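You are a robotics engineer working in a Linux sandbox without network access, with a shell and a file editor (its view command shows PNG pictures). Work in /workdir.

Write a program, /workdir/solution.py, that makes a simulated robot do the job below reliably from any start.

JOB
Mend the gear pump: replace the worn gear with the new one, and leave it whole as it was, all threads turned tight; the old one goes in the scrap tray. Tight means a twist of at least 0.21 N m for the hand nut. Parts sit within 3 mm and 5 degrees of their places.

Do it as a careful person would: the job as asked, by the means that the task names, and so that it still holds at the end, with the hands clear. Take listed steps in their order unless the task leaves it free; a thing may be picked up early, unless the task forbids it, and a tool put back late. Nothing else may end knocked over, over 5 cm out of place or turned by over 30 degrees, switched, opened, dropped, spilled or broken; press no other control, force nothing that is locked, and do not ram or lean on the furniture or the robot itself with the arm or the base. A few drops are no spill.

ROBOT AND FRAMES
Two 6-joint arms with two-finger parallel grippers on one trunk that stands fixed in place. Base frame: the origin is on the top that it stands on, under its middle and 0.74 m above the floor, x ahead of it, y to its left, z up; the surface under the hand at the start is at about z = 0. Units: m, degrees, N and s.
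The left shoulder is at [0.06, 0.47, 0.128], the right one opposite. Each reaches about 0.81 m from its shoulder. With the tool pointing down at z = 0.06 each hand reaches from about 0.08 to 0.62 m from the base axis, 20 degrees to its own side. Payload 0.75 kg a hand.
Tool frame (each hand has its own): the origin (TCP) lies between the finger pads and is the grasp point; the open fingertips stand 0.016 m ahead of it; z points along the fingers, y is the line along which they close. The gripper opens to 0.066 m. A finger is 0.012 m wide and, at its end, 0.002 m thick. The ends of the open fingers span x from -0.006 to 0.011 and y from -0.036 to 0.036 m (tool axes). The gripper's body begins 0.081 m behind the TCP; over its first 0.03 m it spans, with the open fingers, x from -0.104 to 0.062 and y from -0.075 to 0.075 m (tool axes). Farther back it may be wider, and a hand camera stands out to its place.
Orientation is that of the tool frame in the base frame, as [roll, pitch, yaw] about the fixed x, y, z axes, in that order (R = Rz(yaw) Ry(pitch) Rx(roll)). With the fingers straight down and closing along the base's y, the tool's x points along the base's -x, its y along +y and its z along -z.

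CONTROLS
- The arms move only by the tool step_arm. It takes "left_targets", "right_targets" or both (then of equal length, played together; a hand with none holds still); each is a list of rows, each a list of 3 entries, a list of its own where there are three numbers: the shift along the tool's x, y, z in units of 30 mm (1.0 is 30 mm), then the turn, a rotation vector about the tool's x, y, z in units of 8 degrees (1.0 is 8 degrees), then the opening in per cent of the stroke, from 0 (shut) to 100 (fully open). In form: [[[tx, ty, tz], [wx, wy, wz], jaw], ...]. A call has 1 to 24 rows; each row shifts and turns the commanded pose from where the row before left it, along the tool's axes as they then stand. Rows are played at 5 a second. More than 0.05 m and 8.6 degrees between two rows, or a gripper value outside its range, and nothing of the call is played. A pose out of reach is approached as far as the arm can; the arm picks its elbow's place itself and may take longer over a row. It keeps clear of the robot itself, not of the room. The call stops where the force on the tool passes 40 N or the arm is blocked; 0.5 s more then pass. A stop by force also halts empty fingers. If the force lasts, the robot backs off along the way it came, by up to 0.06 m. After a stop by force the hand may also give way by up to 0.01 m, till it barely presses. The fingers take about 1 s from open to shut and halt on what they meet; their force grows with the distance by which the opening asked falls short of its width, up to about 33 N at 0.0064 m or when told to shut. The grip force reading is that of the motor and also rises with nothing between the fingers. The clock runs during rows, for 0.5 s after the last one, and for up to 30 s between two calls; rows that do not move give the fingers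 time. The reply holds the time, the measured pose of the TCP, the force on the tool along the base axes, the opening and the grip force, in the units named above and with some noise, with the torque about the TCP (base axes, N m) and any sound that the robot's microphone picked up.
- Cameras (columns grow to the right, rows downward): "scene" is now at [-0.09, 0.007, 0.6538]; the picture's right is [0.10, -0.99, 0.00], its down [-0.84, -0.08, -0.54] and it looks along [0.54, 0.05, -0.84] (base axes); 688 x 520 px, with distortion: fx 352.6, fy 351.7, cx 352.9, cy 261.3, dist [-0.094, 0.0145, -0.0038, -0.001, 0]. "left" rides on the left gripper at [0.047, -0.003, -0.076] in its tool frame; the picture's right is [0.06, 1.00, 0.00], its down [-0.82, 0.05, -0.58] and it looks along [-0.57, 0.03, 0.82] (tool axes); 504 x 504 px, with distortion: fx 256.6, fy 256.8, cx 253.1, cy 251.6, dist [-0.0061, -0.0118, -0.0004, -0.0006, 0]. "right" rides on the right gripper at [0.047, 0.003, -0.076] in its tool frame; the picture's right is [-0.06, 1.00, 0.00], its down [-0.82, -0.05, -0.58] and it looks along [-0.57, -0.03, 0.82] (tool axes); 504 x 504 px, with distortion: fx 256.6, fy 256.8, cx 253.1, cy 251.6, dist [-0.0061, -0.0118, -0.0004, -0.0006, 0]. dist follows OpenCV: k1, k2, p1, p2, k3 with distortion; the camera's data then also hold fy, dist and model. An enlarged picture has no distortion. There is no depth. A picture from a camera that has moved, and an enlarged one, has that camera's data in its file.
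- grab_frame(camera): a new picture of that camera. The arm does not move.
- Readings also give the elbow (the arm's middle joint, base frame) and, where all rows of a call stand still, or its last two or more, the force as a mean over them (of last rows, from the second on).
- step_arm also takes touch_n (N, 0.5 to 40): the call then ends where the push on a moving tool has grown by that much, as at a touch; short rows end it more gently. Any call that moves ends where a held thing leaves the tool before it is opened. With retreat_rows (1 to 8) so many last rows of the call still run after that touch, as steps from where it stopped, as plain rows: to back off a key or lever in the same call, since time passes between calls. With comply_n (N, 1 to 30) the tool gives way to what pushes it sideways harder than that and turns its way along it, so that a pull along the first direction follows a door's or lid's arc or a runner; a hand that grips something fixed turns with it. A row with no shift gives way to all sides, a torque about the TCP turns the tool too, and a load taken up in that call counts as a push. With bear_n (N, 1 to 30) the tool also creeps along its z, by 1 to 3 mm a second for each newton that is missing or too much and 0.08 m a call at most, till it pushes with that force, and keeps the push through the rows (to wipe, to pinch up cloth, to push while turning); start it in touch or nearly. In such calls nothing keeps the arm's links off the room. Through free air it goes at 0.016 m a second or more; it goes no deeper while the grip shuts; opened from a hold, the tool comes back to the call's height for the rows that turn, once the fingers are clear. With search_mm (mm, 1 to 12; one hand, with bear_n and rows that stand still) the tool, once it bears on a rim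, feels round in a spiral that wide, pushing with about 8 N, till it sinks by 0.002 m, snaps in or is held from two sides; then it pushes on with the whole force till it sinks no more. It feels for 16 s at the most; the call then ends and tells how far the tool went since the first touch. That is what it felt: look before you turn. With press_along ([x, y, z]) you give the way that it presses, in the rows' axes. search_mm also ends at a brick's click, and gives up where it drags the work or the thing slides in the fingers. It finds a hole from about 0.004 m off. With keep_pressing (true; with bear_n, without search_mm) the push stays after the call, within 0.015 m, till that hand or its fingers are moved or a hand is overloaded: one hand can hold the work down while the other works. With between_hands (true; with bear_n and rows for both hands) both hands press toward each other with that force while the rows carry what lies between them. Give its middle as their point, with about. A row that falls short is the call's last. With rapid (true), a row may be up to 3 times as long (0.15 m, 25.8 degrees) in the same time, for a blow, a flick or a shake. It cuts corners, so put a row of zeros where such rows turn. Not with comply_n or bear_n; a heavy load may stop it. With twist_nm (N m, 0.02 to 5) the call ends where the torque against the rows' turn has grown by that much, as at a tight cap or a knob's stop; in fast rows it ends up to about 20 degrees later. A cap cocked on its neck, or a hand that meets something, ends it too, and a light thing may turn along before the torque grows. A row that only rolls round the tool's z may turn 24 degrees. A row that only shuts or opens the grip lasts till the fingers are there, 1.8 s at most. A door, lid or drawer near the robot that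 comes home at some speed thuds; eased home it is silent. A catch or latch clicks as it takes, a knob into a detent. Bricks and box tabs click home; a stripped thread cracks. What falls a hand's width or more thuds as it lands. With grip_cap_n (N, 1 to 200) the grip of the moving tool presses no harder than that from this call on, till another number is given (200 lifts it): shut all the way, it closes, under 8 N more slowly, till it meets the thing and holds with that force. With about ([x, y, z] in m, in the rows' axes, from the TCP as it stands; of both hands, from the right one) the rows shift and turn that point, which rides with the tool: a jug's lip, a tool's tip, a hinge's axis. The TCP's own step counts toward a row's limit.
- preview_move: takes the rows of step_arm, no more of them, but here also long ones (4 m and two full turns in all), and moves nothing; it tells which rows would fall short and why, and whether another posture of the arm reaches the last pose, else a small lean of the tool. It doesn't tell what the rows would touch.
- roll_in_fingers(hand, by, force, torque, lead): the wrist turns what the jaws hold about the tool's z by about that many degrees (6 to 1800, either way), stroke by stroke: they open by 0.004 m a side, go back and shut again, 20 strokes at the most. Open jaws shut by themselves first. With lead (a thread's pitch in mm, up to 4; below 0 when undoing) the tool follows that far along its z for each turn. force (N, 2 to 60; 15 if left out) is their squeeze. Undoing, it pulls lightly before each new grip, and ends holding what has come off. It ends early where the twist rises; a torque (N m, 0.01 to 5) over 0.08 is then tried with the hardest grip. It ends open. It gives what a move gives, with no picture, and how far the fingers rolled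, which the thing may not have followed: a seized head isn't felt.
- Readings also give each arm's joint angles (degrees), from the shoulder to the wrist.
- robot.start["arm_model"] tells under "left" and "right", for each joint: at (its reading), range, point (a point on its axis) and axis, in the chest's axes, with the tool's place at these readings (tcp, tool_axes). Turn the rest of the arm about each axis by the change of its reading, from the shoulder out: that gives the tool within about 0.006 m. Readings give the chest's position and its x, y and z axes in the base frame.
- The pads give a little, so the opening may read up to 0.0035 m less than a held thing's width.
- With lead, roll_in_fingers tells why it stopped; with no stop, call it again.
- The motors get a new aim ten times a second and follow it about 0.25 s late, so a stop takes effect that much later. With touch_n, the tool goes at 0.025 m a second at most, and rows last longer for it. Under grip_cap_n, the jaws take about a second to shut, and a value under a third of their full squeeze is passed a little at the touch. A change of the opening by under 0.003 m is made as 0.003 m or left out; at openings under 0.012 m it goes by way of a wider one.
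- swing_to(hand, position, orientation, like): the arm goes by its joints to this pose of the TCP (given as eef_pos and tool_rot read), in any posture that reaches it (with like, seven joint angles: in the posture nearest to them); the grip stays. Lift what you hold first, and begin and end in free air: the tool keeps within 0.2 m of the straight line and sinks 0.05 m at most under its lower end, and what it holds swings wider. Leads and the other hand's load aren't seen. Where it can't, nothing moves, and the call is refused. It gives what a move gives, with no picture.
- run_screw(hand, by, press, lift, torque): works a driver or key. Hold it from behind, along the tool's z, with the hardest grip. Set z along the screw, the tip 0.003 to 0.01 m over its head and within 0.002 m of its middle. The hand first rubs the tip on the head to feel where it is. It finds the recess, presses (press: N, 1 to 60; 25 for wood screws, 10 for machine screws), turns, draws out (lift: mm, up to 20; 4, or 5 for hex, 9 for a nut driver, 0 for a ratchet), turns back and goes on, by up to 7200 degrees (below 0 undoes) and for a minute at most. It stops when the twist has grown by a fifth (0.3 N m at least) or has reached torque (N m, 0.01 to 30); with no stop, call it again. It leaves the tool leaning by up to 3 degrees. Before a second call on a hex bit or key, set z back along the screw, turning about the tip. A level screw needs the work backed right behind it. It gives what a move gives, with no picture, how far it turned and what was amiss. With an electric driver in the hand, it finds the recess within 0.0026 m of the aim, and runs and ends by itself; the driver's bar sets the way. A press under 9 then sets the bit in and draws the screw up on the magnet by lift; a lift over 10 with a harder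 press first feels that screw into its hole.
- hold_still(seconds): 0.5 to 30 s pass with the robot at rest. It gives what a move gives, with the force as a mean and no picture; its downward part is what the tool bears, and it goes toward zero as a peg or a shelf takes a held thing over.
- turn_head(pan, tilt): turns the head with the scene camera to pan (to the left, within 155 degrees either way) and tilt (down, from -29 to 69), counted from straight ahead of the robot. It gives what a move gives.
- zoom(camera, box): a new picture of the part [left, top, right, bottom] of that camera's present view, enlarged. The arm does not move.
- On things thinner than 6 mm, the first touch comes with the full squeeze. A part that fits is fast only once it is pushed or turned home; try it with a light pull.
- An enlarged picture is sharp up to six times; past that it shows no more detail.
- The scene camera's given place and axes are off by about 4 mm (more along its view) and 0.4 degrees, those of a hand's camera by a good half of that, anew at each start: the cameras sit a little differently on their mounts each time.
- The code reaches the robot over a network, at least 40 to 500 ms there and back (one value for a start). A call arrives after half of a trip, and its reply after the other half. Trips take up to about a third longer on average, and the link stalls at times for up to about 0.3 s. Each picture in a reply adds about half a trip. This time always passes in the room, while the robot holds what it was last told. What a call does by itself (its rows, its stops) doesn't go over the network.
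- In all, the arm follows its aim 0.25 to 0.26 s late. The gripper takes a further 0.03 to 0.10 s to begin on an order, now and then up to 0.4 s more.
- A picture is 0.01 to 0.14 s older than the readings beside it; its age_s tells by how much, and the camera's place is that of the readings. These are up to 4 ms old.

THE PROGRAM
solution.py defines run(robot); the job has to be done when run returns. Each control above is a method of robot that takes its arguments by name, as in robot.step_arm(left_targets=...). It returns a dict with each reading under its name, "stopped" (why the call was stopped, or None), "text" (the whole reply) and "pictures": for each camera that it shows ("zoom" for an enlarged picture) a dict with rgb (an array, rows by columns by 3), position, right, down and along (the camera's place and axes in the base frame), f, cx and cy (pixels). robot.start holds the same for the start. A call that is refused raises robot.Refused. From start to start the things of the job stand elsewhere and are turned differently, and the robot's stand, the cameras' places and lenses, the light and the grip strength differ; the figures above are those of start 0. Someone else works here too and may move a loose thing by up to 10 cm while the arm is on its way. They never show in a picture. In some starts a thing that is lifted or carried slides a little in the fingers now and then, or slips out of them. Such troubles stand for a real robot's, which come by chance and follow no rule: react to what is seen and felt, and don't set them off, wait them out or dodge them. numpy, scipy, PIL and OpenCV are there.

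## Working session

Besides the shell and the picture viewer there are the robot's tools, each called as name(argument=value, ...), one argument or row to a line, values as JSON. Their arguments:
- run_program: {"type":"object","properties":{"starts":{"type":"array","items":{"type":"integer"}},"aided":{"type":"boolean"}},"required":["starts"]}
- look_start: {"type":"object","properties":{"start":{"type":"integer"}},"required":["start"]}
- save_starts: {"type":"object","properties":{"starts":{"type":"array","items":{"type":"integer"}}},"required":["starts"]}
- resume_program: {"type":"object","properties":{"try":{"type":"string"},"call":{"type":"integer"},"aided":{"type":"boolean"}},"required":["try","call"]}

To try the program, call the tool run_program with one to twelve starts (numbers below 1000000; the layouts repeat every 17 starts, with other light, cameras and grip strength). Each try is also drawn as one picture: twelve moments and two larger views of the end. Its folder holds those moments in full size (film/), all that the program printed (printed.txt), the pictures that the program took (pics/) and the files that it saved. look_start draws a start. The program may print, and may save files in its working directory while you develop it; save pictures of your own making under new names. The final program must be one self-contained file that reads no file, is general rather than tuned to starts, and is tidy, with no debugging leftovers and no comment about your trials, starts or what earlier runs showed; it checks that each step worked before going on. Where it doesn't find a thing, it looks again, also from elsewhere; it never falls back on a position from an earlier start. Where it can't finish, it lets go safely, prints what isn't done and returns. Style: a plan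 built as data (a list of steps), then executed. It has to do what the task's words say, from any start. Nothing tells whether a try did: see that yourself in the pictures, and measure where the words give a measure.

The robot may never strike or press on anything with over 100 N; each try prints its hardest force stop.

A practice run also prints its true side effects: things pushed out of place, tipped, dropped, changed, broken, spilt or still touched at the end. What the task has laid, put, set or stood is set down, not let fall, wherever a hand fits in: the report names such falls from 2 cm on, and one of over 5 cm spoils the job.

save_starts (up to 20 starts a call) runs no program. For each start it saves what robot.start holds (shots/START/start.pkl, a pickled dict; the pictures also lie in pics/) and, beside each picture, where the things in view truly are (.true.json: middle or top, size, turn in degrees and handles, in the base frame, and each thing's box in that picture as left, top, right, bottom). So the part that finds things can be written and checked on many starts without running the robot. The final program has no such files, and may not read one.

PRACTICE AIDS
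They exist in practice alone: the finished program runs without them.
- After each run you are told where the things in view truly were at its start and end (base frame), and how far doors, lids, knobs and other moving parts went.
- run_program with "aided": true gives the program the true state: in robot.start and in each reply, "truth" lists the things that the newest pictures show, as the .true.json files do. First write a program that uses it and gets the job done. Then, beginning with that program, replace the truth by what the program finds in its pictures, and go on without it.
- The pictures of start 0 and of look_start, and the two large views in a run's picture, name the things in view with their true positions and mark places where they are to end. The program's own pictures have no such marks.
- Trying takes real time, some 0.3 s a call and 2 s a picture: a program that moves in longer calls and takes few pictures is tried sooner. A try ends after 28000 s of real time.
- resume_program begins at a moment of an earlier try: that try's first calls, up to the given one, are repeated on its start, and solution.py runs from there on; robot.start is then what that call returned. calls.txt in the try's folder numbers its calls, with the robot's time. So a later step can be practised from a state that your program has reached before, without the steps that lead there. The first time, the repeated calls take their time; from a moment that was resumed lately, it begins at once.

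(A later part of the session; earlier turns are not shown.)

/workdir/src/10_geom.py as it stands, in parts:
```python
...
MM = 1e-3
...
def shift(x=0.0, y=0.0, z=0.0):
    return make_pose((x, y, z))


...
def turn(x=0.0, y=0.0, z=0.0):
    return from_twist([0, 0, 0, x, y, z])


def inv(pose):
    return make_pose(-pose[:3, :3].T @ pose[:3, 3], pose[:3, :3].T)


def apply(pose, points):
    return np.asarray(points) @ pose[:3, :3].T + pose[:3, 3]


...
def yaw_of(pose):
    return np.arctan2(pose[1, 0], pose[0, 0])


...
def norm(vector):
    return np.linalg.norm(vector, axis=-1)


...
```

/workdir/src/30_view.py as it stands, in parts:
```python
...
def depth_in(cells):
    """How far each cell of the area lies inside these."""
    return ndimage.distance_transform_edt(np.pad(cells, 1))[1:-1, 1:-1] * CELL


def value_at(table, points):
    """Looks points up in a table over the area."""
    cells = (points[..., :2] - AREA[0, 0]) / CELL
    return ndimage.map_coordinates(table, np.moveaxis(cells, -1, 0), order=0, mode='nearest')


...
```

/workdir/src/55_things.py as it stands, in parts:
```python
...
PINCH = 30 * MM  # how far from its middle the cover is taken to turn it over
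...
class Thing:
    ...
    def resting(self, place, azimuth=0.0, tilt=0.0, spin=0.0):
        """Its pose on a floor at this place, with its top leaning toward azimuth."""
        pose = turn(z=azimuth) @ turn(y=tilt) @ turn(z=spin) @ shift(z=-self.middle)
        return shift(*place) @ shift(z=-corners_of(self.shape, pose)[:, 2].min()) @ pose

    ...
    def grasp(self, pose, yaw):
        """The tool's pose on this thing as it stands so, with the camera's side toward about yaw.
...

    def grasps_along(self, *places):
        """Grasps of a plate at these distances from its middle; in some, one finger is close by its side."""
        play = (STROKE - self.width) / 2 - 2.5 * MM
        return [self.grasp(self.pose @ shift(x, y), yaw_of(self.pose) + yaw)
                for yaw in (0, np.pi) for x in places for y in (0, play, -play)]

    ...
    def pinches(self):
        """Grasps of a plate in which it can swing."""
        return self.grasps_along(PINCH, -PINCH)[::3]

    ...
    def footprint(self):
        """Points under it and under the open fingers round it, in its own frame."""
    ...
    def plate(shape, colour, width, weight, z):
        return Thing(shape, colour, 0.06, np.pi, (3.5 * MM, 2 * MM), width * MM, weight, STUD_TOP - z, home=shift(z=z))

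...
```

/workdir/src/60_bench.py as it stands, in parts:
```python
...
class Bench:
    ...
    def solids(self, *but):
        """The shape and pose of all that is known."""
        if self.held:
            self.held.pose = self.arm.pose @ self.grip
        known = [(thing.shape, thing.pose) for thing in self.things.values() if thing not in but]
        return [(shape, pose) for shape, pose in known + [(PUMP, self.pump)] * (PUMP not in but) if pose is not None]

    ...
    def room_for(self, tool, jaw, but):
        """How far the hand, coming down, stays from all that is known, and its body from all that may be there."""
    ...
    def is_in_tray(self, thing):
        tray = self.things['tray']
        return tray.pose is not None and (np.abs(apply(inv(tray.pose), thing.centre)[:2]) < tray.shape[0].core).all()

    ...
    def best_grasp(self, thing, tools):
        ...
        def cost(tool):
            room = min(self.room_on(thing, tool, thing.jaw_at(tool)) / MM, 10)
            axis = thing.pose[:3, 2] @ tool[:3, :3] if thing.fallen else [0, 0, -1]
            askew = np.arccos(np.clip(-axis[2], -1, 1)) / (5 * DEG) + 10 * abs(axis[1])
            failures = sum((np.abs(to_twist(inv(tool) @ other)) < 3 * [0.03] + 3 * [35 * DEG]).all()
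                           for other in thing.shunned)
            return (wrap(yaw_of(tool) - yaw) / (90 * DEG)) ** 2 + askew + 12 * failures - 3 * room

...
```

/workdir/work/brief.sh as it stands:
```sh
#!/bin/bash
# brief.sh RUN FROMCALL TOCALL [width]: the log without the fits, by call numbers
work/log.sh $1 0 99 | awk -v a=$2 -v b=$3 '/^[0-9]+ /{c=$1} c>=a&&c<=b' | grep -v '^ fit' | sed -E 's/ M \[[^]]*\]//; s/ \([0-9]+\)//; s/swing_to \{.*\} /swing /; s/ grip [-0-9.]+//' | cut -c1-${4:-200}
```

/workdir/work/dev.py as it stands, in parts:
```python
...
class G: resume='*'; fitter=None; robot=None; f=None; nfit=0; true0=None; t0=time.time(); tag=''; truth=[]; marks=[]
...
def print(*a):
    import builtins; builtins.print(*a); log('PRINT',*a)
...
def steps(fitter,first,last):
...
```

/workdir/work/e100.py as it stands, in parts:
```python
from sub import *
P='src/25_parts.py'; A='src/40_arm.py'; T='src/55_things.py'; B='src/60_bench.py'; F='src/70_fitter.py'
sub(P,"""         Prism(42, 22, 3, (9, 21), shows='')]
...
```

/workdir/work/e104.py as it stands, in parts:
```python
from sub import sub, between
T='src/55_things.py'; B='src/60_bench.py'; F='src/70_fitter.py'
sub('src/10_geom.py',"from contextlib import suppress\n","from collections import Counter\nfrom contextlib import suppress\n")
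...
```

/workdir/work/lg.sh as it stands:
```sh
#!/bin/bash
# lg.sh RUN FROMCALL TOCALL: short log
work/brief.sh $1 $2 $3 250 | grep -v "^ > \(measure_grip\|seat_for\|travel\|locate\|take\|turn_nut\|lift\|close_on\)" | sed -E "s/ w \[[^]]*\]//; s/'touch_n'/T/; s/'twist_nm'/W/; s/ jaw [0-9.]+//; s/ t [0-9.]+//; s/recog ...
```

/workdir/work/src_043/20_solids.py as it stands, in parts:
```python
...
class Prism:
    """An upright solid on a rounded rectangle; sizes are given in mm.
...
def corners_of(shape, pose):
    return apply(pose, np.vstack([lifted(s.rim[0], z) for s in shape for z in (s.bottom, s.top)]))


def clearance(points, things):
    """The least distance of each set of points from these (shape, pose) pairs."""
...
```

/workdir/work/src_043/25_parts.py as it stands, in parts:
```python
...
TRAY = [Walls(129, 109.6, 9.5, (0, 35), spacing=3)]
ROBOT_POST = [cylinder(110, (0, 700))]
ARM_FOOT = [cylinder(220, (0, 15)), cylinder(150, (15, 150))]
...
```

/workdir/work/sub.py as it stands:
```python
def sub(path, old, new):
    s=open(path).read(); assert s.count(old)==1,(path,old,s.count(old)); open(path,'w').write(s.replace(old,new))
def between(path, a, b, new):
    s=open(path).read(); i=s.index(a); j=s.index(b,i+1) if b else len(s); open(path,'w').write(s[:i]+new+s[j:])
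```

```bash
cd /workdir && work/lg.sh 048_109 0 200 150 | grep -v "swing\|TRUE\|outlines\|identify" | sed -n '8,100p'
```

```text
 > inspect
120 rows 7 d [25.56 -71.76 7.92] F [4.8 -4.3 5.7] open 65.6 q5 -36.1 tip [17.4 72.35 104.72] yaw -0.0 tilt [-0.5 -0.27]
 rec bearing plate True sup 0.99 tilt 34 [-14.47 70.51 20.31]
 > make_ready
 > shove
122 rows 9 d [-108.8 0.24 37.77] F [-0.3 -1.7 7.] open 14.0 q5 -24.0 tip [-96.12 72.96 72.5] yaw -0.4 tilt [-0.81 -0.49]
123 {T: 25} rows 13 d [4.24 3.09 57.56] F [0. -1.9 6.3] open 14.0 q5 -24.7 tip [-93.39 71.13 13.27] yaw -0.4 tilt [-0.12 0.01]
124 {T: 25} rows 11 d [36.99 3.51 -10.31] F [5.1 -12.7 -2.] open 14.0 q5 -28.1 tip [-55.52 70.22 15.64] yaw -0.3 tilt [-0.41 -0.09]
125 rows 1 d [-11.47 -2.7 3.53] F [-4.1 10.4 0.2] open 14.0 q5 -27.0 tip [-63.09 71.93 15.55] yaw -0.2 tilt [-0.15 -0.03]
126 rows 5 d [-3.29 -2.14 -60.86] F [-1. -0.1 -9.5] open 14.0 q5 -27.2 tip [-62.71 71.88 67.6] yaw -0.4 tilt [-0.31 -0.09]
127 grab_frame {'camera': 'scene'}
PRINT shove bearing plate c121 -> [([17, 77, 18], -180, 32)]
128 rows 10 d [83.63 4.66 12.24] F [0.1 -0.4 6.5] open 66.0 q5 -37.6 tip [18.58 68.64 67.57] yaw -0.5 tilt [-0.85 -0.49]
 rec bearing plate False sup 0.37 tilt 1 [14.48 66.06 19.21]
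 > search
 > inspect
131 rows 6 d [-9.41 -8.18 -39.3] F [1.6 -0.9 -9.5] open 66.0 q5 -34.4 tip [14.28 78.29 97.87] yaw 0.0 tilt [0.52 0.42]
 rec bearing plate True sup 1.00 tilt 32 [14.19 70.44 19.56]
 > make_ready
 > shove
133 rows 8 d [72.13 9.99 36.79] F [-0.7 -1.4 7.] open 13.6 q5 -48.8 tip [83.33 71.24 70.82] yaw 0.0 tilt [-0.63 -0.92]
134 {T: 25} rows 13 d [4.79 0.18 54.41] F [0.2 -2. 8.7] open 13.6 q5 -50.5 tip [85.81 70.71 13.77] yaw -0.2 tilt [-0.21 0.09]
135 {T: 25} rows 24 d [-94.69 -1.63 -1.12] F [-4.8 11.9 1.8] open 13.6 q5 -33.1 tip [-8.2 68.64 11.09] yaw -0.3 tilt [0.11 -0.08]
136 {T: 25} rows 2 d [-7.91 -0.48 0.3] F [-4.6 11.6 2.3] open 13.6 q5 -32.0 tip [-16.74 68.39 10.92] yaw -0.2 tilt [0.08 -0.11]
137 rows 1 d [8.52 2.21 -4.74] F [5.3 -11.8 -2.5] open 13.6 q5 -33.1 tip [-12.14 67.2 10.19] yaw -0.3 tilt [-0.3 -0.19]
138 rows 5 d [-8.91 -0.44 -52.77] F [1.6 -0.4 -10.] open 13.6 q5 -32.6 tip [-14.4 67.06 61.35] yaw -0.2 tilt [-0.43 -0.48]
139 grab_frame {'camera': 'scene'}
PRINT shove bearing plate c132 -> [([-78, 78, 16], -180, 25)]
140 rows 18 d [64.37 6.01 17.73] F [0.5 -1.1 6.] open 66.0 q5 154.8 tip [-87.27 67.37 57.07] yaw -179.8 tilt [-0.5 -0.11]
 rec bearing plate False sup 0.52 tilt 3 [-81.5 71.64 3.93]
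 > search
 > inspect
143 rows 7 d [22.07 1.45 -39.37] F [0.4 -0.7 6.1] open 66.0 q5 155.9 tip [-107.12 65.16 95.17] yaw -179.9 tilt [-0.52 -0.28]
 rec bearing plate True sup 1.00 tilt 26 [-81.43 70.7 15.44]
 > make_ready
 > reach_round
145 rows 10 d [-23.25 -29.34 21.34] F [1.7 -2.6 6.1] open 66.0 q5 132.8 tip [-78.72 67.94 64.22] yaw 179.5 tilt [-0.13 24.12]
146 {T: 25} rows 3 d [-2. -15.6 32.95] F [2.2 -1.8 7.] open 66.0 q5 131.0 tip [-79.93 67.65 27.96] yaw 179.7 tilt [0.42 24.61]
 rec bearing plate True sup 1.00 tilt 25 [-80.11 70.16 13.14]
148 rows 1 d [-0.56 0.94 -7.95] F [8.7 -12.4 -4.2] open 66.0 q5 130.2 tip [-79.4 67.36 26.27] yaw 179.3 tilt [-0.02 24.17]
149 rows 1 d [-0.29 0.58 0.02] F [9.9 -11.9 -3.1] open 66.0 q5 130.5 tip [-79.19 67.8 27.3] yaw 179.6 tilt [-0.24 23.98]
150 {T: 25} rows 5 d [-2.58 -1.33 27.15] F [-4.5 4.1 -1.2] open 65.8 q5 129.4 tip [-81.72 71.68 20.63] yaw 178.8 tilt [-0.67 23.65]
 STOP row 5 (left hand): the force on the tool changed by as much as was asked
PRINT lift off the bearing plate: the hand met something
 > recover
 > let_go
152 {'grip_cap_n': 200} rows 3 d [-0.1 0.17 -0.14] F [-0.4 0.6 -3.5] open 66.0 q5 129.4 tip [-81.72 71.79 20.94] yaw 178.7 tilt [-0.62 23.74]
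153 rows 8 d [5.31 43.85 -92.13] F [1.4 -0.6 -8.7] open 66.0 q5 135.8 tip [-80.49 72.14 116.89] yaw 178.8 tilt [-0.59 23.61]
154 rows 17 d [0.28 -2.9 68.28] F [0.5 -2.2 6.] open 66.0 q5 -24.6 tip [-83.26 72.63 66.47] yaw 0.3 tilt [-0.8 -0.26]
 rec bearing plate True sup 1.00 tilt 25 [-81.24 70.42 15.44]
 > make_ready
 > slide_clear
 > reach_round
156 rows 12 d [-48.42 29.66 -9.93] F [2.5 -2.7 6.7] open 66.0 q5 -41.4 tip [-128.23 68.12 65.26] yaw -0.2 tilt [0.14 23.78]
157 {T: 25} rows 3 d [2.42 16.39 34.55] F [-0.1 -0.8 5.4] open 66.0 q5 -43.8 tip [-125.97 71.19 27.66] yaw -0.2 tilt [0.53 24.45]
 rec bearing plate True sup 1.00 tilt 25 [-79.72 69.98 12.48]
159 rows 1 d [-0.18 -1.08 -10.93] F [8.9 -12.9 -3.7] open 66.0 q5 -44.2 tip [-124.32 69.54 26.58] yaw -0.3 tilt [0.1 23.91]
160 {T: 25} rows 5 d [1.6 1.37 28.52] F [8.1 -1.6 21.4] open 66.0 q5 -45.3 tip [-126.62 75.97 17.62] yaw -0.3 tilt [-0.68 24.39]
161 rows 1 d [1.56 1.12 1.42] F [8. -1.2 22.8] open 66.0 q5 -45.3 tip [-126.86 76.06 17.61] yaw -0.2 tilt [-0.81 24.3]
162 rows 1 d [0.52 0.29 1.3] F [11. -5.1 23.9] open 66.0 q5 -44.9 tip [-126.8 76.22 17.63] yaw 0.2 tilt [-0.9 24.19]
163 {'grip_cap_n': 200} rows 3 d [-4.74 -3.84 -14.19] F [1. -0.3 -0.8] open 0.0 q5 -44.4 tip [-126.62 76.34 16.89] yaw 0.3 tilt [-0.7 23.92]
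PRINT lift off the bearing plate: the fingers did not close on the part
 > recover
 > let_go
164 {'grip_cap_n': 200} rows 3 d [0.23 0.09 0.61] F [3.3 -3.1 1.3] open 6.0 q5 -44.4 tip [-126.62 76.44 16.69] yaw 0.3 tilt [-0.7 23.92]
165 rows 8 d [-3.62 -47.33 -97.05] F [0. -0.4 -8.5] open 6.0 q5 -37.3 tip [-126.47 76.09 114.26] yaw 0.4 tilt [-0.18 23.54]
166 rows 10 d [48.13 7.27 68.42] F [1.7 -1.4 5.6] open 65.6 q5 -24.4 tip [-83.26 72.84 62.76] yaw 0.2 tilt [-0.91 -0.55]
 rec bearing plate False sup 0.48 tilt 26 [-80.4 79.07 17.57]
 > inspect
168 rows 5 d [-1.3 0.7 -31.74] F [-0.2 -0.4 -9.8] open 65.6 q5 -24.7 tip [-79.85 72.71 81.47] yaw 0.1 tilt [1.22 0.42]
 rec bearing plate True sup 1.00 tilt 25 [-80.85 78.24 15.42]
 > make_ready
 > reach_round
170 rows 10 d [-5.72 21.81 22.61] F [0.6 -1.8 6.4] open 65.6 q5 -51.4 tip [-82.93 77.5 63.55] yaw -10.4 tilt [4.55 22.72]
171 {T: 25} rows 3 d [2.91 16.24 34.75] F [-0.2 -1. 6.3] open 65.6 q5 -53.2 tip [-80.76 79.33 24.4] yaw -9.8 tilt [4.94 23.91]
 rec bearing plate True sup 1.00 tilt 24 [-79.48 78.02 12.85]
173 rows 2 d [-5.27 -2.37 -12.94] F [8.2 -9.9 -3.2] open 65.6 q5 -53.7 tip [-85.25 76.42 27.04] yaw -10.3 tilt [3.76 22.52]
174 rows 2 d [7.28 0.32 12.89] F [-0.5 -0.8 2.8] open 65.6 q5 -53.8 tip [-81.04 79.24 25.12] yaw -10.4 tilt [4.57 23.32]
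175 {T: 25} rows 4 d [-1.8 0.1 17.44] F [6.3 -2.8 16.2] open 64.8 q5 -53.9 tip [-81.09 85.67 11.95] yaw -10.3 tilt [4.44 23.19]
176 rows 1 d [-3.81 2.93 -10.28] F [-3.3 2.6 3.3] open 64.6 q5 -53.9 tip [-81.3 85.43 12.13] yaw -9.9 tilt [4.2 23.32]
177 rows 1 d [0.67 0.68 0.63] F [-5.4 4.6 2.1] open 64.6 q5 -53.9 tip [-81.4 85.43 12.13] yaw -9.9 tilt [4.2 23.32]
178 {'grip_cap_n': 200} rows 3 d [1.79 -3.37 1.17] F [4.5 -3.8 1.1] open 51.2 q5 -54.1 tip [-81.99 84.57 11.61] yaw -10.0 tilt [3.93 23.09]
179 rows 4 d [-4.45 -8.12 -29.] F [0.8 0.2 -14.1] open 51.2 q5 -52.4 tip [-83.12 82.65 30.35] yaw -9.8 tilt [4.09 22.63]
 rec bearing plate True sup 0.99 tilt 21 [-79.76 81.24 32.68]
 > free_spot
 > lay_down
182 rows 18 d [129.2 -97.3 53.21] F [-1.1 -0.3 3.9] open 51.2 q5 -5.0 tip [-8.94 201.78 39.22] yaw 1.5 tilt [-4.5 2.49]
 rec bearing plate True sup 1.00 tilt 1 [-5.48 201.67 40.71]
184 rows 5 d [5.42 1.03 21.2] F [-0.6 -1. 4.8] open 51.2 q5 -6.0 tip [-6.31 202.91 14.96] yaw 1.3 tilt [-3.51 2.94]
185 {T: 8} rows 11 d [2.28 2.77 23.23] F [-0.2 4.1 -3.] open 51.2 q5 -5.4 tip [-5.95 203.48 4.38] yaw 1.8 tilt [-3.75 2.7]
 STOP row 8 (left hand): the force on the tool changed by as much as was asked
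 > let_go
187 {'grip_cap_n': 200} rows 3 d [3.51 0.41 1.65] F [0.3 -9.6 -6.] open 66.0 q5 -5.1 tip [-5.21 202.93 4.51] yaw 1.8 tilt [-3.64 2.48]
```

```bash
cd /workdir && grep -n "class Walls" -A22 src/20_solids.py; grep -n "class Prism" -A28 src/20_solids.py; sed -n '/def worth_of/,/def way_out/p' src/60_bench.py
```

```text
117:class Walls(Prism):
118-    """A prism that is hollow but for its thin sides."""
119-
120-    def gap(self, flat):
121-        return np.abs(super().gap(flat) + 2 * MM) - 2 * MM
122-
123-
124-def cylinder(diameter, z, at=(0, 0), **more):
125-    return Prism(diameter, diameter, diameter / 2, z, at, **more)
126-
127-
128-def visible_edges(shape, pose, others=()):
129-    """The points and tangents of a shape's edges that nothing hides.
130-
131-    pose and the poses of the others, (shape, pose) pairs, are in the camera's frame.
132-    """
133-    eye = inv(pose)[:3, 3]
134-    found = [(p, t, np.full(len(p), n)) for n, solid in enumerate(shape) for p, t in solid.edges(eye)]
135-    points, tangents, owner = (np.concatenate(column) for column in zip(*found))
136-    hidden = np.zeros(len(points), bool)
137-    for n, solid in enumerate(shape):
138-        own = owner == n
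139-        hidden[own] |= solid.hides(points[own], eye, -0.15 * MM)
27:class Prism:
28-    """An upright solid on a rounded rectangle; sizes are given in mm.
29-
30-    shows names its useful edges: (t)op, (h)oles, (b)ottom and the (s)ides of a cylinder.
31-    """
32-
33-    def __init__(self, length, width, corner, z, at=(0, 0), holes=(), shows='th', spacing=2.0):
34-        self.core = (np.array([length, width]) / 2 - corner) * MM
35-        self.corner = corner * MM
36-        self.bottom, self.top = z[0] * MM, z[1] * MM
37-        self.at = np.array(at) * MM
38-        self.holes = [(np.array([x * MM, 0]), bore * MM / 2) for x, bore in holes]
39-        self.shows = shows
40-        self.rim = resample(self.outline() + self.at, spacing * MM)
41-        angles = np.linspace(0, 2 * np.pi, 48, endpoint=False)
42-        ring = np.column_stack([np.cos(angles), -np.sin(angles)])
43-        self.hole_rims = [resample(at + radius * ring, 1.2 * MM) for at, radius in self.holes]
44-
45-    def outline(self):
46-        arcs = []
47-        for quarter, signs in enumerate([(1, 1), (-1, 1), (-1, -1), (1, -1)]):
48-            angles = (quarter + np.linspace(0, 1, 13)) * np.pi / 2
49-            arcs.append(self.core * signs + self.corner * np.column_stack([np.cos(angles), np.sin(angles)]))
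50-        return np.vstack(arcs)
51-
52-    def gap(self, flat):
53-        """How far points lie outside the outline."""
54-        over = np.abs(flat - self.at) - self.core
55-        return norm(np.maximum(over, 0)) + np.minimum(over.max(-1), 0) - self.corner
    def worth_of(self, slide, plate, tool, jaw):
        """How freely a plate and the hand make this slide over the mat, and how much room it then has."""
        steps = [shift(*slide * part) for part in np.linspace(0.2, 1, 5)]
        passing = min(min(clearance(corners_of(plate.shape, step @ plate.pose), self.solids(plate)),
                          self.room_for(step @ tool, jaw, plate)) for step in steps)
        pose = plate.resting((*(plate.centre + slide)[:2], 0), yaw_of(plate.pose))
        rooms = (max(self.room_for(plate.grasp(pose, yaw_of(pose) + yaw), STROKE, plate) for yaw in (0, np.pi)),
                 value_at(depth_in(self.ever_bare), apply(pose, plate.footprint())).min())
        return 5 * min(passing, 3 * MM) + np.minimum(rooms, 10 * MM) @ [1, 0.5] - 0.05 * norm(slide)

    def way_out(self, plate):
```

```bash
cd /workdir && cat > work/e105.py <<'EOF'
from sub import sub, between
T='src/55_things.py'; B='src/60_bench.py'; F='src/70_fitter.py'
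sub('src/25_parts.py',"ROBOT_POST =","FULL_TRAY = [Prism(129, 109.6, 9.5, (-20, 35))]\nROBOT_POST =")
between(B,'        steps = [shift(*slide * part)','        pose = plate.resting((*(plate.centre + slide)','''        steps = [shift(*slide * part) for part in np.linspace(0.2, 1, 5)]
        swept = np.vstack([corners_of(plate.shape, step @ plate.pose) for step in steps])
        passing = [min(self.room_for(step @ tool, jaw, plate) for step in steps)]
        for shape, pose in self.solids(plate):
            passing += [clearance(swept, [(FULL_TRAY if shape is TRAY and not self.is_in_tray(plate) else shape, pose)])]
''')
sub(B,"return 5 * min(passing, 3 * MM) + np.minimum","return 5 * np.minimum(passing, 3 * MM).sum() + np.minimum")
sub(B,"""            passing += [clearance(swept, [(FULL_TRAY if shape is TRAY and not self.is_in_tray(plate) else shape, pose)])]
""","""            outside = shape is TRAY and not self.is_in_tray(plate)
            passing.append(clearance(swept, [(FULL_TRAY if outside else shape, pose)]))
""")
sub(B,"""            failures = sum((np.abs(to_twist""","""            aside = abs(apply(inv(tool), thing.centre)[1]) / MM if thing.is_plate else 0
            failures = sum((np.abs(to_twist""")
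sub(B,"** 2 + askew + 12 * failures - 3 * room","** 2 + askew + aside ** 2 / 2 + 12 * failures - 3 * room")
sub(T,"for y in (0, play, -play)]","for y in np.array([0, 0.5, -0.5, 1, -1]) * play]")
sub(T,"return self.grasps_along(PINCH, -PINCH)[::3]","return [self.grasp(self.pose @ shift(x), yaw_of(self.pose) + yaw) for yaw in (0, np.pi) for x in (PINCH, -PINCH)]")
EOF
work/py work/e105.py; awk 'length>120' src/*.py; sed -n '/def best_grasp/,/raise Out/p' src/60_bench.py; grep -n "best_grasp" src/*.py
```

```text
        return [self.grasp(self.pose @ shift(x), yaw_of(self.pose) + yaw) for yaw in (0, np.pi) for x in (PINCH, -PINCH)]
    def best_grasp(self, thing, tools):
        """The best of these poses of the tool on a thing, by room for the hand and ease for the wrist."""
        yaw = self.yaw_at_pump(thing) if self.in_pump(thing) else EASY_YAW

        def cost(tool):
            room = min(self.room_on(thing, tool, thing.jaw_at(tool)) / MM, 10)
            axis = thing.pose[:3, 2] @ tool[:3, :3] if thing.fallen else [0, 0, -1]
            askew = np.arccos(np.clip(-axis[2], -1, 1)) / (5 * DEG) + 10 * abs(axis[1])
            aside = abs(apply(inv(tool), thing.centre)[1]) / MM if thing.is_plate else 0
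            failures = sum((np.abs(to_twist(inv(tool) @ other)) < 3 * [0.03] + 3 * [35 * DEG]).all()
                           for other in thing.shunned)
            return (wrap(yaw_of(tool) - yaw) / (90 * DEG)) ** 2 + askew + aside ** 2 / 2 + 12 * failures - 3 * room

        for tool in sorted(tools, key=cost):
            if self.arm.reaches(tool):
                return tool
        raise OutOfReach('a thing is out of reach')
src/60_bench.py:168:    def best_grasp(self, thing, tools):
src/60_bench.py:415:        tool = self.best_grasp(thing, thing.grasps_from_above(pose))
src/70_fitter.py:23:        first = bench.best_grasp(thing, choice or grasps(thing))
```

```bash
cd /workdir && python3 - <<'EOF'
import sys; sys.path.insert(0,'work')
from sub import sub
sub('src/55_things.py',"        return [self.grasp(self.pose @ shift(x), yaw_of(self.pose) + yaw) for yaw in (0, np.pi) for x in (PINCH, -PINCH)]","        return self.grasps_along(PINCH, -PINCH, asides=[0])")
sub('src/55_things.py',"def grasps_along(self, *places):","def grasps_along(self, *places, asides=(0, 0.5, -0.5, 1, -1)):")
sub('src/55_things.py',"""self.grasp(self.pose @ shift(x, y), yaw_of(self.pose) + yaw)
                for yaw in (0, np.pi) for x in places for y in np.array([0, 0.5, -0.5, 1, -1]) * play]""","""self.grasp(self.pose @ shift(x, aside * play), yaw_of(self.pose) + yaw)
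                for yaw in (0, np.pi) for x in places for aside in asides]""")
EOF
cat > work/j16.py <<'EOF'
FAR=[None]
_spots=Bench.spots_on
def spots_on(self,bare,thing):
    """staging: parts are parked as far from the shoulder as the hand reaches"""
    L=_spots(self,bare,thing)
    if thing is not self.held: return L
    room=depth_in(bare); want=.57+.02*(G.start%3)
    L=[(p,y) for p,y in L if value_at(room,np.array(p[:2])+apply(turn(z=y),thing.footprint())[:,:2]).min()>.008 and p[1]>-.06]
    return sorted(L,key=lambda e:abs(norm(np.array(e[0][:2])-self.arm.pivots[0,:2])-want)+.01*abs(e[1]-np.pi/2))
Bench.spots_on=spots_on
_free=Bench.free_spot
def free_spot(self):
    p=_free(self); print('  spot',np.round(p[:2,3],3),'%.3f'%norm(p[:2,3]-self.arm.pivots[0,:2]),'c%d'%G.robot.n); return p
Bench.free_spot=free_spot
def job(fitter,first):
    steps(fitter,first,99)
EOF
./mk j16; awk 'length>120' src/*.py
```

```text
2171 solution.py
```

run_program(
  starts=[114,115,112,104],
  aided=true,
)

```text
start 114: the program ran to its end; ended at 744 s after 463 calls; force stops 0; side effects: none; picture: runs/049_start114/film.png
truly, at the start (base frame, m): new gear middle [0.122, 0.2, 0.025], turned -38.0 degrees; wear plate middle [0.21, 0.222, 0.052], turned -90.0 degrees; bearing plate middle [0.21, 0.222, 0.061], turned -90.0 degrees; pump cover middle [0.21, 0.222, 0.077], turned -90.0 degrees; hand nut middle [0.21, 0.268, 0.084], turned -90.0 degrees; hand nut middle [0.21, 0.176, 0.084], turned -90.0 degrees; scrap tray top [0.202, 0.021, 0.004], turned -104.0 degrees; leaflet middle [0.489, -0.358, 0.133], turned -90.0 degrees; stirrer gland middle [0.212, -0.719, 0.077], turned -90.0 degrees; leaflet middle [0.511, 0.115, 0.133], turned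 -76.0 degrees; vacuum sensor middle [0.34, -0.172, 0.026], turned -90.0 degrees; vent plug middle [0.265, -0.168, 0.024], turned -90.0 degrees; hose nozzle middle [0.19, -0.172, 0.024], turned -90.0 degrees; paddle stirrer middle [0.425, -0.815, 0.09], turned -90.0 degrees
truly, at the end (base frame, m): new gear middle [0.21, 0.207, 0.04], turned -36.0 degrees; wear plate middle [0.209, 0.222, 0.052], turned -90.0 degrees; bearing plate middle [0.21, 0.222, 0.061], turned -90.0 degrees; pump cover middle [0.21, 0.222, 0.077], turned -90.0 degrees; hand nut middle [0.21, 0.268, 0.084], turned -139.0 degrees; hand nut middle [0.21, 0.176, 0.084], turned 30.0 degrees; worn gear middle [0.2, 0.023, 0.029], turned -87.0 degrees; scrap tray top [0.202, 0.021, 0.004], turned -104.0 degrees; scrap tray middle [0.202, 0.021, 0.018], turned -104.0 degrees; centring ring middle [0.176, -0.102, 0.007], turned -90.0 degrees; centring ring middle [0.248, -0.102, 0.007], turned -90.0 degrees; centring ring middle [0.32, -0.102, 0.007], turned -90.0 degrees; hose nozzle middle [0.19, -0.172, 0.024], turned -90.0 degrees; vent plug middle [0.265, -0.168, 0.024], turned -90.0 degrees; vacuum sensor middle [0.34, -0.172, 0.026], turned -90.0 degrees; leaflet middle [0.489, -0.358, 0.133], turned -90.0 degrees
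  spot [ 0.35 -0.02] 0.570 c39
  spot [0.36 0.02] 0.538 c80
  spot [0.1  0.11] 0.358 c103
  spot [-0.02  0.15] 0.331 c127
  spot [0.32 0.43] 0.261 c151
ckpts 1@12 2@50 3@90 4@113 5@138 6@161 7@168 8@193 9@218 10@245 11@276 12@306 13@372 14@439 15@455 16@460 17@463 real 984

start 115: the program ran to its end; ended at 892 s after 481 calls; force stops 0; side effects: none; picture: runs/049_start115/film.png
truly, at the start (base frame, m): new gear middle [0.095, 0.33, 0.025], turned -78.0 degrees; wear plate middle [0.21, 0.222, 0.052], turned -90.0 degrees; bearing plate middle [0.21, 0.222, 0.061], turned -90.0 degrees; pump cover middle [0.21, 0.222, 0.077], turned -90.0 degrees; hand nut middle [0.21, 0.268, 0.084], turned -90.0 degrees; hand nut middle [0.21, 0.176, 0.084], turned -90.0 degrees; scrap tray top [0.154, 0.021, 0.004], turned -78.0 degrees; leaflet middle [0.489, -0.358, 0.133], turned -90.0 degrees; stirrer gland middle [0.212, -0.719, 0.077], turned -90.0 degrees; leaflet middle [0.506, 0.113, 0.133], turned -101.0 degrees; vacuum sensor middle [0.34, -0.172, 0.026], turned -90.0 degrees; vent plug middle [0.265, -0.168, 0.024], turned -90.0 degrees; hose nozzle middle [0.19, -0.172, 0.024], turned -90.0 degrees
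truly, at the end (base frame, m): wear plate middle [0.209, 0.223, 0.052], turned -90.0 degrees; bearing plate middle [0.21, 0.222, 0.061], turned -90.0 degrees; pump cover middle [0.21, 0.221, 0.077], turned -90.0 degrees; hand nut middle [0.21, 0.268, 0.084], turned -170.0 degrees; hand nut middle [0.21, 0.176, 0.084], turned 21.0 degrees; worn gear middle [0.156, 0.023, 0.029], turned -87.0 degrees; scrap tray top [0.154, 0.021, 0.004], turned -78.0 degrees; scrap tray middle [0.154, 0.021, 0.018], turned -78.0 degrees; centring ring middle [0.176, -0.102, 0.007], turned -90.0 degrees; centring ring middle [0.248, -0.102, 0.007], turned -90.0 degrees; hose nozzle middle [0.19, -0.172, 0.024], turned -90.0 degrees; vent plug middle [0.265, -0.168, 0.024], turned -90.0 degrees; centring ring middle [0.32, -0.102, 0.007], turned -90.0 degrees; leaflet middle [0.489, -0.358, 0.133], turned -90.0 degrees; vacuum sensor middle [0.34, -0.172, 0.026], turned -90.0 degrees; stirrer gland middle [0.212, -0.719, 0.077], turned -90.0 degrees
  spot [ 0.31 -0.02] 0.549 c41
  spot [0.27 0.02] 0.499 c82
  spot [0.31 0.09] 0.456 c105
  spot [0.05 0.14] 0.332 c129
  spot [-0.04  0.2 ] 0.285 c152
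ckpts 1@12 2@52 3@92 4@115 5@139 6@162 7@169 8@194 9@226 10@258 11@287 12@318 13@388 14@455 15@473 16@478 17@481 real 1102

start 112: the program ran to its end; ended at 760 s after 480 calls; force stops 0; side effects: none; picture: runs/049_start112/film.png
truly, at the start (base frame, m): new gear middle [0.207, 0.463, 0.025], turned 67.0 degrees; wear plate middle [0.26, 0.272, 0.052], turned -90.0 degrees; bearing plate middle [0.26, 0.272, 0.061], turned -90.0 degrees; pump cover middle [0.26, 0.272, 0.077], turned -90.0 degrees; hand nut middle [0.26, 0.318, 0.084], turned -90.0 degrees; hand nut middle [0.26, 0.226, 0.084], turned -90.0 degrees; scrap tray top [0.178, 0.065, 0.004], turned -76.0 degrees; stirrer gland middle [0.262, -0.669, 0.077], turned -90.0 degrees; stem thermometer middle [0.2, -0.669, 0.049], turned -90.0 degrees; leaflet middle [0.539, -0.308, 0.133], turned -90.0 degrees; leaflet middle [0.561, 0.157, 0.133], turned -108.0 degrees; scrap tray middle [0.178, 0.065, 0.018], turned -76.0 degrees
truly, at the end (base frame, m): new gear middle [0.26, 0.256, 0.04], turned 1.0 degrees; wear plate middle [0.26, 0.272, 0.052], turned -90.0 degrees; bearing plate middle [0.26, 0.271, 0.061], turned -90.0 degrees; pump cover middle [0.26, 0.272, 0.076], turned -90.0 degrees; hand nut middle [0.26, 0.318, 0.083], turned -169.0 degrees; hand nut middle [0.26, 0.226, 0.083], turned 22.0 degrees; worn gear middle [0.177, 0.066, 0.029], turned -88.0 degrees; scrap tray top [0.178, 0.065, 0.004], turned -76.0 degrees; scrap tray middle [0.178, 0.065, 0.018], turned -76.0 degrees; centring ring middle [0.226, -0.052, 0.007], turned -90.0 degrees; centring ring middle [0.298, -0.052, 0.007], turned -90.0 degrees; hose nozzle middle [0.24, -0.122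, 0.024], turned -90.0 degrees; vent plug middle [0.315, -0.118, 0.024], turned -90.0 degrees; stirrer gland middle [0.262, -0.669, 0.077], turned -90.0 degrees; centring ring middle [0.37, -0.052, 0.007], turned -90.0 degrees; stem thermometer middle [0.2, -0.669, 0.049], turned -90.0 degrees
  spot [ 0.17 -0.06] 0.541 c45
  spot [0.36 0.02] 0.537 c86
  spot [0.38 0.11] 0.482 c108
  spot [0.05 0.14] 0.332 c131
  spot [0.16 0.19] 0.296 c153
ckpts 1@12 2@56 3@96 4@118 5@141 6@163 7@170 8@194 9@224 10@251 11@279 12@311 13@382 14@451 15@472 16@477 17@480 real 983

start 104: the program ran to its end; ended at 755 s after 449 calls; force stops 0; side effects: none; picture: runs/049_start104/film.png
truly, at the start (base frame, m): new gear middle [0.375, 0.333, 0.025], turned 86.0 degrees; wear plate middle [0.26, 0.222, 0.052], turned -90.0 degrees; bearing plate middle [0.26, 0.222, 0.061], turned -90.0 degrees; pump cover middle [0.26, 0.222, 0.077], turned -90.0 degrees; hand nut middle [0.26, 0.268, 0.084], turned -90.0 degrees; hand nut middle [0.26, 0.176, 0.084], turned -90.0 degrees; scrap tray top [0.232, 0.017, 0.004], turned -76.0 degrees; leaflet middle [0.539, -0.358, 0.133], turned -90.0 degrees; stirrer gland middle [0.262, -0.719, 0.077], turned -90.0 degrees; stem thermometer middle [0.2, -0.719, 0.049], turned -90.0 degrees; leaflet middle [0.566, 0.221, 0.133], turned -97.0 degrees; vent plug middle [0.315, -0.168, 0.024], turned -90.0 degrees; hose nozzle middle [0.24, -0.172, 0.024], turned -90.0 degrees; vacuum sensor middle [0.39, -0.172, 0.026], turned -90.0 degrees
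truly, at the end (base frame, m): new gear middle [0.26, 0.206, 0.04], turned 108.0 degrees; wear plate middle [0.261, 0.222, 0.052], turned -90.0 degrees; bearing plate middle [0.261, 0.221, 0.061], turned -90.0 degrees; pump cover middle [0.261, 0.221, 0.077], turned -90.0 degrees; hand nut middle [0.26, 0.268, 0.084], turned -150.0 degrees; hand nut middle [0.26, 0.176, 0.084], turned 72.0 degrees; worn gear middle [0.232, 0.017, 0.029], turned -86.0 degrees; scrap tray top [0.232, 0.017, 0.004], turned -76.0 degrees; scrap tray middle [0.232, 0.017, 0.018], turned -76.0 degrees; centring ring middle [0.226, -0.102, 0.007], turned -90.0 degrees; centring ring middle [0.298, -0.102, 0.007], turned -90.0 degrees; hose nozzle middle [0.24, -0.172, 0.024], turned -90.0 degrees; centring ring middle [0.37, -0.102, 0.007], turned -90.0 degrees; vent plug middle [0.315, -0.168, 0.024], turned -90.0 degrees; vacuum sensor middle [0.39, -0.172, 0.026], turned -90.0 degrees; stirrer gland middle [0.262, -0.719, 0.077], turned -90.0 degrees
  spot [ 0.37 -0.02] 0.579 c39
take off the left nut: the arm fell short of a pose
  spot [0.38 0.02] 0.556 c82
  spot [0.37 0.09] 0.488 c104
  spot [0.11 0.11] 0.359 c127
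  spot [0.38 0.45] 0.319 c150
ckpts 1@12 2@53 3@92 4@116 5@137 6@160 7@167 8@192 9@219 10@246 11@273 12@302 13@362 14@425 15@441 16@446 17@449 real 938
```

```bash
cd /workdir; work/lg.sh 049_104 38 53 170 | grep -v "swing\|TRUE"; sed -i 's/if thing is not self.held: return L/if thing is not self.held or thing is not self.things[["cover","bearing plate","wear plate"][G.start%3]]: return L/; s/want=.57+.02\*(G.start%3)/want=.57/; s/and p\[1\]>-.06//; s/steps(fitter,first,99)/steps(fitter,first,12)/' work/j16.py; cat work/j16.py; ./mk j16
```

```text
40 rows 24 d [-303.61 46.19 51.94] F [2.1 -4.6 7.] open 28.4 q5 -27.3 tip [-244.88 -114.35 107.8] yaw 0.5 tilt [-5.65 -3.85]
41 rows 3 d [7.2 -3.82 62.54] F [-14.4 24.4 -2.7] open 28.4 q5 -27.3 tip [-243.98 -113.07 41.09] yaw 0.5 tilt [-1.51 -1.15]
 rec left nut True sup 0.96 tilt 2 [-243.25 -113.27 38.47]
43 rows 4 d [1.91 -2.88 26.78] F [0.4 1.3 4.5] open 28.4 q5 -27.3 tip [-244.55 -111.22 17.26] yaw 0.6 tilt [-0.6 -0.17]
44 {T: 8} rows 9 d [-0.57 3.08 19.27] F [-1.4 3.1 -2.2] open 28.4 q5 -27.3 tip [-243.83 -111. 12.48] yaw 0.6 tilt [-0.22 0.08]
 STOP row 2 (left hand): the force on the tool changed by as much as was asked
 > let_go
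46 {'grip_cap_n': 200} rows 3 d [0.3 -0.31 3.46] F [-15. 23.1 -1.7] open 43.3 q5 -27.3 tip [-243.45 -110.67 9.71] yaw 0.6 tilt [-0.03 0.19]
47 rows 4 d [-2.86 1.47 -47.93] F [4.1 -6.9 -6.7] open 43.3 q5 -27.3 tip [-241.54 -109.81 31.43] yaw 0.5 tilt [0.54 0.45]
48 rows 7 d [2.67 -0.62 -0.14] F [19. -30.7 0.8] open 35.4 q5 -42.0 tip [-239.48 -109.28 35.71] yaw -14.2 tilt [0.21 0.]
PRINT take off the left nut: the arm fell short of a pose
 > recover
 > let_go
49 {'grip_cap_n': 200} rows 3 d [3.53 -2.94 21.66] F [-9.2 15.7 -3.] open 41.5 q5 -42.2 tip [-239.16 -108.9 34.09] yaw -14.3 tilt [0.23 0.11]
50 rows 7 d [-4.67 3.86 -89.42] F [2.3 -2.9 -6.2] open 41.5 q5 -42.2 tip [-238.73 -108.62 100.1] yaw -14.5 tilt [-3.62 -2.38]
51 rows 6 d [2.63 -2.3 67.62] F [-9.7 15.7 0.1] open 35.4 q5 -42.5 tip [-241.34 -110.25 60.61] yaw -14.7 tilt [-1.82 -1.15]
 rec left nut True sup 0.94 tilt 1 [-243.02 -111.39 7.85]
step 1 take off the left nut ok call 52 real 135
LEADS [-0.22 -1.72 -0.53 -0.25 -0.25 -0.26 0.25 -0.01 -0.02 0.25 0.22 0.31]
53 hold_still {'seconds': 0.5} F [-8.5 14.5 -0.4] open 35.4 q5 -42.5 tip [-241.43 -110.36 60.41] yaw -14.7 tilt [-1.82 -1.15]
===== 2 take off the right nut
FAR=[None]
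_spots=Bench.spots_on
def spots_on(self,bare,thing):
    """staging: parts are parked as far from the shoulder as the hand reaches"""
    L=_spots(self,bare,thing)
    if thing is not self.held or thing is not self.things[["cover","bearing plate","wear plate"][G.start%3]]: return L
    room=depth_in(bare); want=.57
    L=[(p,y) for p,y in L if value_at(room,np.array(p[:2])+apply(turn(z=y),thing.footprint())[:,:2]).min()>.008 ]
    return sorted(L,key=lambda e:abs(norm(np.array(e[0][:2])-self.arm.pivots[0,:2])-want)+.01*abs(e[1]-np.pi/2))
Bench.spots_on=spots_on
_free=Bench.free_spot
def free_spot(self):
    p=_free(self); print('  spot',np.round(p[:2,3],3),'%.3f'%norm(p[:2,3]-self.arm.pivots[0,:2]),'c%d'%G.robot.n); return p
Bench.free_spot=free_spot
def job(fitter,first):
    steps(fitter,first,12)
2171 solution.py
```

run_program(
  starts=[114,115,113,104],
  aided=true,
)

```text
start 114: the program ran to its end; ended at 468 s after 304 calls; force stops 0; side effects: none; picture: runs/050_start114/film.png
truly, at the start (base frame, m): new gear middle [0.122, 0.2, 0.025], turned -38.0 degrees; wear plate middle [0.21, 0.222, 0.052], turned -90.0 degrees; bearing plate middle [0.21, 0.222, 0.061], turned -90.0 degrees; pump cover middle [0.21, 0.222, 0.077], turned -90.0 degrees; hand nut middle [0.21, 0.268, 0.084], turned -90.0 degrees; hand nut middle [0.21, 0.176, 0.084], turned -90.0 degrees; scrap tray top [0.202, 0.021, 0.004], turned -104.0 degrees; leaflet middle [0.489, -0.358, 0.133], turned -90.0 degrees; stirrer gland middle [0.212, -0.719, 0.077], turned -90.0 degrees; leaflet middle [0.511, 0.115, 0.133], turned -76.0 degrees; vacuum sensor middle [0.34, -0.172, 0.026], turned -90.0 degrees; vent plug middle [0.265, -0.168, 0.024],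 turned -90.0 degrees; hose nozzle middle [0.19, -0.172, 0.024], turned -90.0 degrees; paddle stirrer middle [0.425, -0.815, 0.09], turned -90.0 degrees
truly, at the end (base frame, m): new gear middle [0.21, 0.207, 0.04], turned -36.0 degrees; wear plate middle [0.21, 0.223, 0.052], turned -90.0 degrees; bearing plate middle [0.21, 0.223, 0.061], turned -90.0 degrees; pump cover middle [0.21, 0.222, 0.077], turned -90.0 degrees; hand nut middle [0.234, 0.113, 0.009], turned -138.0 degrees; hand nut middle [0.275, 0.346, 0.009], turned -137.0 degrees; worn gear middle [0.202, 0.022, 0.029], turned -87.0 degrees; scrap tray top [0.202, 0.021, 0.004], turned -104.0 degrees; scrap tray middle [0.202, 0.021, 0.018], turned -104.0 degrees; leaflet middle [0.511, 0.115, 0.133], turned -76.0 degrees; leaflet middle [0.489, -0.358, 0.133], turned -90.0 degrees; centring ring middle [0.176, -0.102, 0.007], turned -90.0 degrees; centring ring middle [0.248, -0.102, 0.007], turned -90.0 degrees; stirrer gland middle [0.212, -0.719, 0.077], turned -90.0 degrees; centring ring middle [0.32, -0.102, 0.007], turned -90.0 degrees; vent plug middle [0.265, -0.168, 0.024], turned -90.0 degrees
  spot [0.24 0.11] 0.399 c40
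  spot [0.28 0.35] 0.248 c80
  spot [0.36 0.02] 0.543 c102
  spot [0.08 0.27] 0.202 c123
  spot [0.09 0.13] 0.345 c146
put back the cover: a part is no longer where it was
ckpts 1@12 2@50 3@90 4@112 5@133 6@156 7@164 8@188 9@216 10@241 11@267 12@304 real 607

start 115: the program ran to its end; ended at 551 s after 308 calls; force stops 0; side effects: none; picture: runs/050_start115/film.png
truly, at the start (base frame, m): new gear middle [0.095, 0.33, 0.025], turned -78.0 degrees; wear plate middle [0.21, 0.222, 0.052], turned -90.0 degrees; bearing plate middle [0.21, 0.222, 0.061], turned -90.0 degrees; pump cover middle [0.21, 0.222, 0.077], turned -90.0 degrees; hand nut middle [0.21, 0.268, 0.084], turned -90.0 degrees; hand nut middle [0.21, 0.176, 0.084], turned -90.0 degrees; scrap tray top [0.154, 0.021, 0.004], turned -78.0 degrees; leaflet middle [0.489, -0.358, 0.133], turned -90.0 degrees; stirrer gland middle [0.212, -0.719, 0.077], turned -90.0 degrees; leaflet middle [0.506, 0.113, 0.133], turned -101.0 degrees; vacuum sensor middle [0.34, -0.172, 0.026], turned -90.0 degrees; vent plug middle [0.265, -0.168, 0.024], turned -90.0 degrees; hose nozzle middle [0.19, -0.172, 0.024], turned -90.0 degrees
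truly, at the end (base frame, m): wear plate middle [0.209, 0.221, 0.052], turned -90.0 degrees; bearing plate middle [0.21, 0.221, 0.061], turned -90.0 degrees; pump cover middle [0.21, 0.222, 0.077], turned -90.0 degrees; hand nut middle [0.116, 0.273, 0.009], turned -141.0 degrees; hand nut middle [0.275, 0.343, 0.009], turned -137.0 degrees; worn gear middle [0.154, 0.022, 0.029], turned -88.0 degrees; scrap tray top [0.154, 0.021, 0.004], turned -78.0 degrees; scrap tray middle [0.154, 0.021, 0.018], turned -78.0 degrees; leaflet middle [0.506, 0.113, 0.133], turned -101.0 degrees; leaflet middle [0.489, -0.358, 0.133], turned -90.0 degrees; centring ring middle [0.176, -0.102, 0.007], turned -90.0 degrees; centring ring middle [0.248, -0.102, 0.007], turned -90.0 degrees; centring ring middle [0.32, -0.102, 0.007], turned -90.0 degrees; stirrer gland middle [0.212, -0.719, 0.077], turned -90.0 degrees; vent plug middle [0.265, -0.168, 0.024], turned -90.0 degrees; hose nozzle middle [0.19, -0.172, 0.024], turned -90.0 degrees
  spot [0.11 0.28] 0.202 c41
  spot [0.27 0.35] 0.243 c83
  spot [0.1  0.18] 0.292 c105
  spot [0.31 0.02] 0.510 c127
  spot [0.02 0.26] 0.210 c151
ckpts 1@12 2@51 3@93 4@115 5@139 6@161 7@168 8@195 9@225 10@249 11@278 12@308 real 690

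start 113: the program ran to its end; ended at 508 s after 294 calls; force stops 0; side effects: none; picture: runs/050_start113/film.png
truly, at the start (base frame, m): new gear middle [0.352, 0.363, 0.025], turned -134.0 degrees; wear plate middle [0.26, 0.272, 0.052], turned -90.0 degrees; bearing plate middle [0.26, 0.272, 0.061], turned -90.0 degrees; pump cover middle [0.26, 0.272, 0.077], turned -90.0 degrees; hand nut middle [0.26, 0.318, 0.084], turned -90.0 degrees; hand nut middle [0.26, 0.226, 0.084], turned -90.0 degrees; scrap tray top [0.235, 0.084, 0.004], turned -59.0 degrees; stirrer gland middle [0.262, -0.669, 0.077], turned -90.0 degrees; stem thermometer middle [0.2, -0.669, 0.049], turned -90.0 degrees; leaflet middle [0.529, 0.142, 0.133], turned -86.0 degrees; scrap tray middle [0.235, 0.084, 0.018], turned -59.0 degrees; leaflet middle [0.539, -0.308, 0.133], turned -90.0 degrees; paddle stirrer middle [0.475, -0.765, 0.09], turned -90.0 degrees
truly, at the end (base frame, m): new gear middle [0.26, 0.256, 0.04], turned -108.0 degrees; wear plate middle [0.26, 0.271, 0.052], turned -90.0 degrees; bearing plate middle [0.261, 0.271, 0.061], turned -90.0 degrees; pump cover middle [0.26, 0.271, 0.077], turned -90.0 degrees; hand nut middle [0.177, 0.173, 0.009], turned -167.0 degrees; hand nut middle [0.238, 0.38, 0.009], turned -150.0 degrees; worn gear middle [0.233, 0.086, 0.029], turned -87.0 degrees; scrap tray top [0.235, 0.084, 0.004], turned -59.0 degrees; scrap tray middle [0.235, 0.084, 0.018], turned -59.0 degrees; leaflet middle [0.529, 0.142, 0.133], turned -86.0 degrees; stirrer gland middle [0.262, -0.669, 0.077], turned -90.0 degrees; stem thermometer middle [0.2, -0.669, 0.049], turned -90.0 degrees; centring ring middle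 [0.226, -0.052, 0.007], turned -90.0 degrees; centring ring middle [0.298, -0.052, 0.007], turned -90.0 degrees; centring ring middle [0.37, -0.052, 0.007], turned -90.0 degrees; leaflet middle [0.539, -0.308, 0.133], turned -90.0 degrees
  spot [0.18 0.17] 0.319 c40
  spot [0.24 0.38] 0.202 c80
  spot [0.14 0.28] 0.206 c102
  spot [0.08 0.17] 0.303 c125
  spot [0.36 0.13] 0.452 c148
ckpts 1@12 2@50 3@90 4@112 5@135 6@158 7@165 8@189 9@214 10@242 11@269 12@294 real 635

start 104: the program ran to its end; ended at 531 s after 328 calls; force stops 0; side effects: none; picture: runs/050_start104/film.png
truly, at the start (base frame, m): new gear middle [0.375, 0.333, 0.025], turned 86.0 degrees; wear plate middle [0.26, 0.222, 0.052], turned -90.0 degrees; bearing plate middle [0.26, 0.222, 0.061], turned -90.0 degrees; pump cover middle [0.26, 0.222, 0.077], turned -90.0 degrees; hand nut middle [0.26, 0.268, 0.084], turned -90.0 degrees; hand nut middle [0.26, 0.176, 0.084], turned -90.0 degrees; scrap tray top [0.232, 0.017, 0.004], turned -76.0 degrees; leaflet middle [0.539, -0.358, 0.133], turned -90.0 degrees; stirrer gland middle [0.262, -0.719, 0.077], turned -90.0 degrees; stem thermometer middle [0.2, -0.719, 0.049], turned -90.0 degrees; leaflet middle [0.566, 0.221, 0.133], turned -97.0 degrees; vent plug middle [0.315, -0.168, 0.024], turned -90.0 degrees; hose nozzle middle [0.24, -0.172, 0.024], turned -90.0 degrees; vacuum sensor middle [0.39, -0.172, 0.026], turned -90.0 degrees
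truly, at the end (base frame, m): new gear middle [0.26, 0.206, 0.04], turned 108.0 degrees; wear plate middle [0.26, 0.221, 0.052], turned -90.0 degrees; bearing plate middle [0.261, 0.221, 0.061], turned -90.0 degrees; pump cover middle [0.261, 0.221, 0.077], turned -90.0 degrees; hand nut middle [0.212, 0.332, 0.009], turned -151.0 degrees; hand nut middle [0.166, 0.131, 0.009], turned -137.0 degrees; worn gear middle [0.233, 0.018, 0.029], turned -87.0 degrees; scrap tray top [0.232, 0.017, 0.004], turned -76.0 degrees; scrap tray middle [0.232, 0.017, 0.018], turned -76.0 degrees; leaflet middle [0.566, 0.221, 0.133], turned -97.0 degrees; centring ring middle [0.226, -0.102, 0.007], turned -90.0 degrees; centring ring middle [0.298, -0.102, 0.007], turned -90.0 degrees; stirrer gland middle [0.262, -0.719, 0.077], turned -90.0 degrees; leaflet middle [0.539, -0.358, 0.133], turned -90.0 degrees; centring ring middle [0.37, -0.102, 0.007], turned -90.0 degrees; stem thermometer middle [0.2, -0.719, 0.049], turned -90.0 degrees
  spot [0.21 0.34] 0.201 c40
  spot [0.17 0.13] 0.355 c82
  spot [0.14 0.23] 0.251 c105
lift off the bearing plate: stopped in row 10 (left hand): the held thing left the tool; the commanded pose is now the measured one
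  spot [0.35 0.11] 0.466 c140
  spot [0.1  0.11] 0.365 c161
lift off the wear plate: the fingers hold nothing
lift off the wear plate: stopped in row 1 (left hand): the held thing left the tool; the commanded pose is now the measured one
put back the bearing plate: a part is no longer where it was
ckpts 1@12 2@50 3@92 4@115 5@150 6@169 7@177 8@201 9@228 10@253 11@303 12@328 real 651
```

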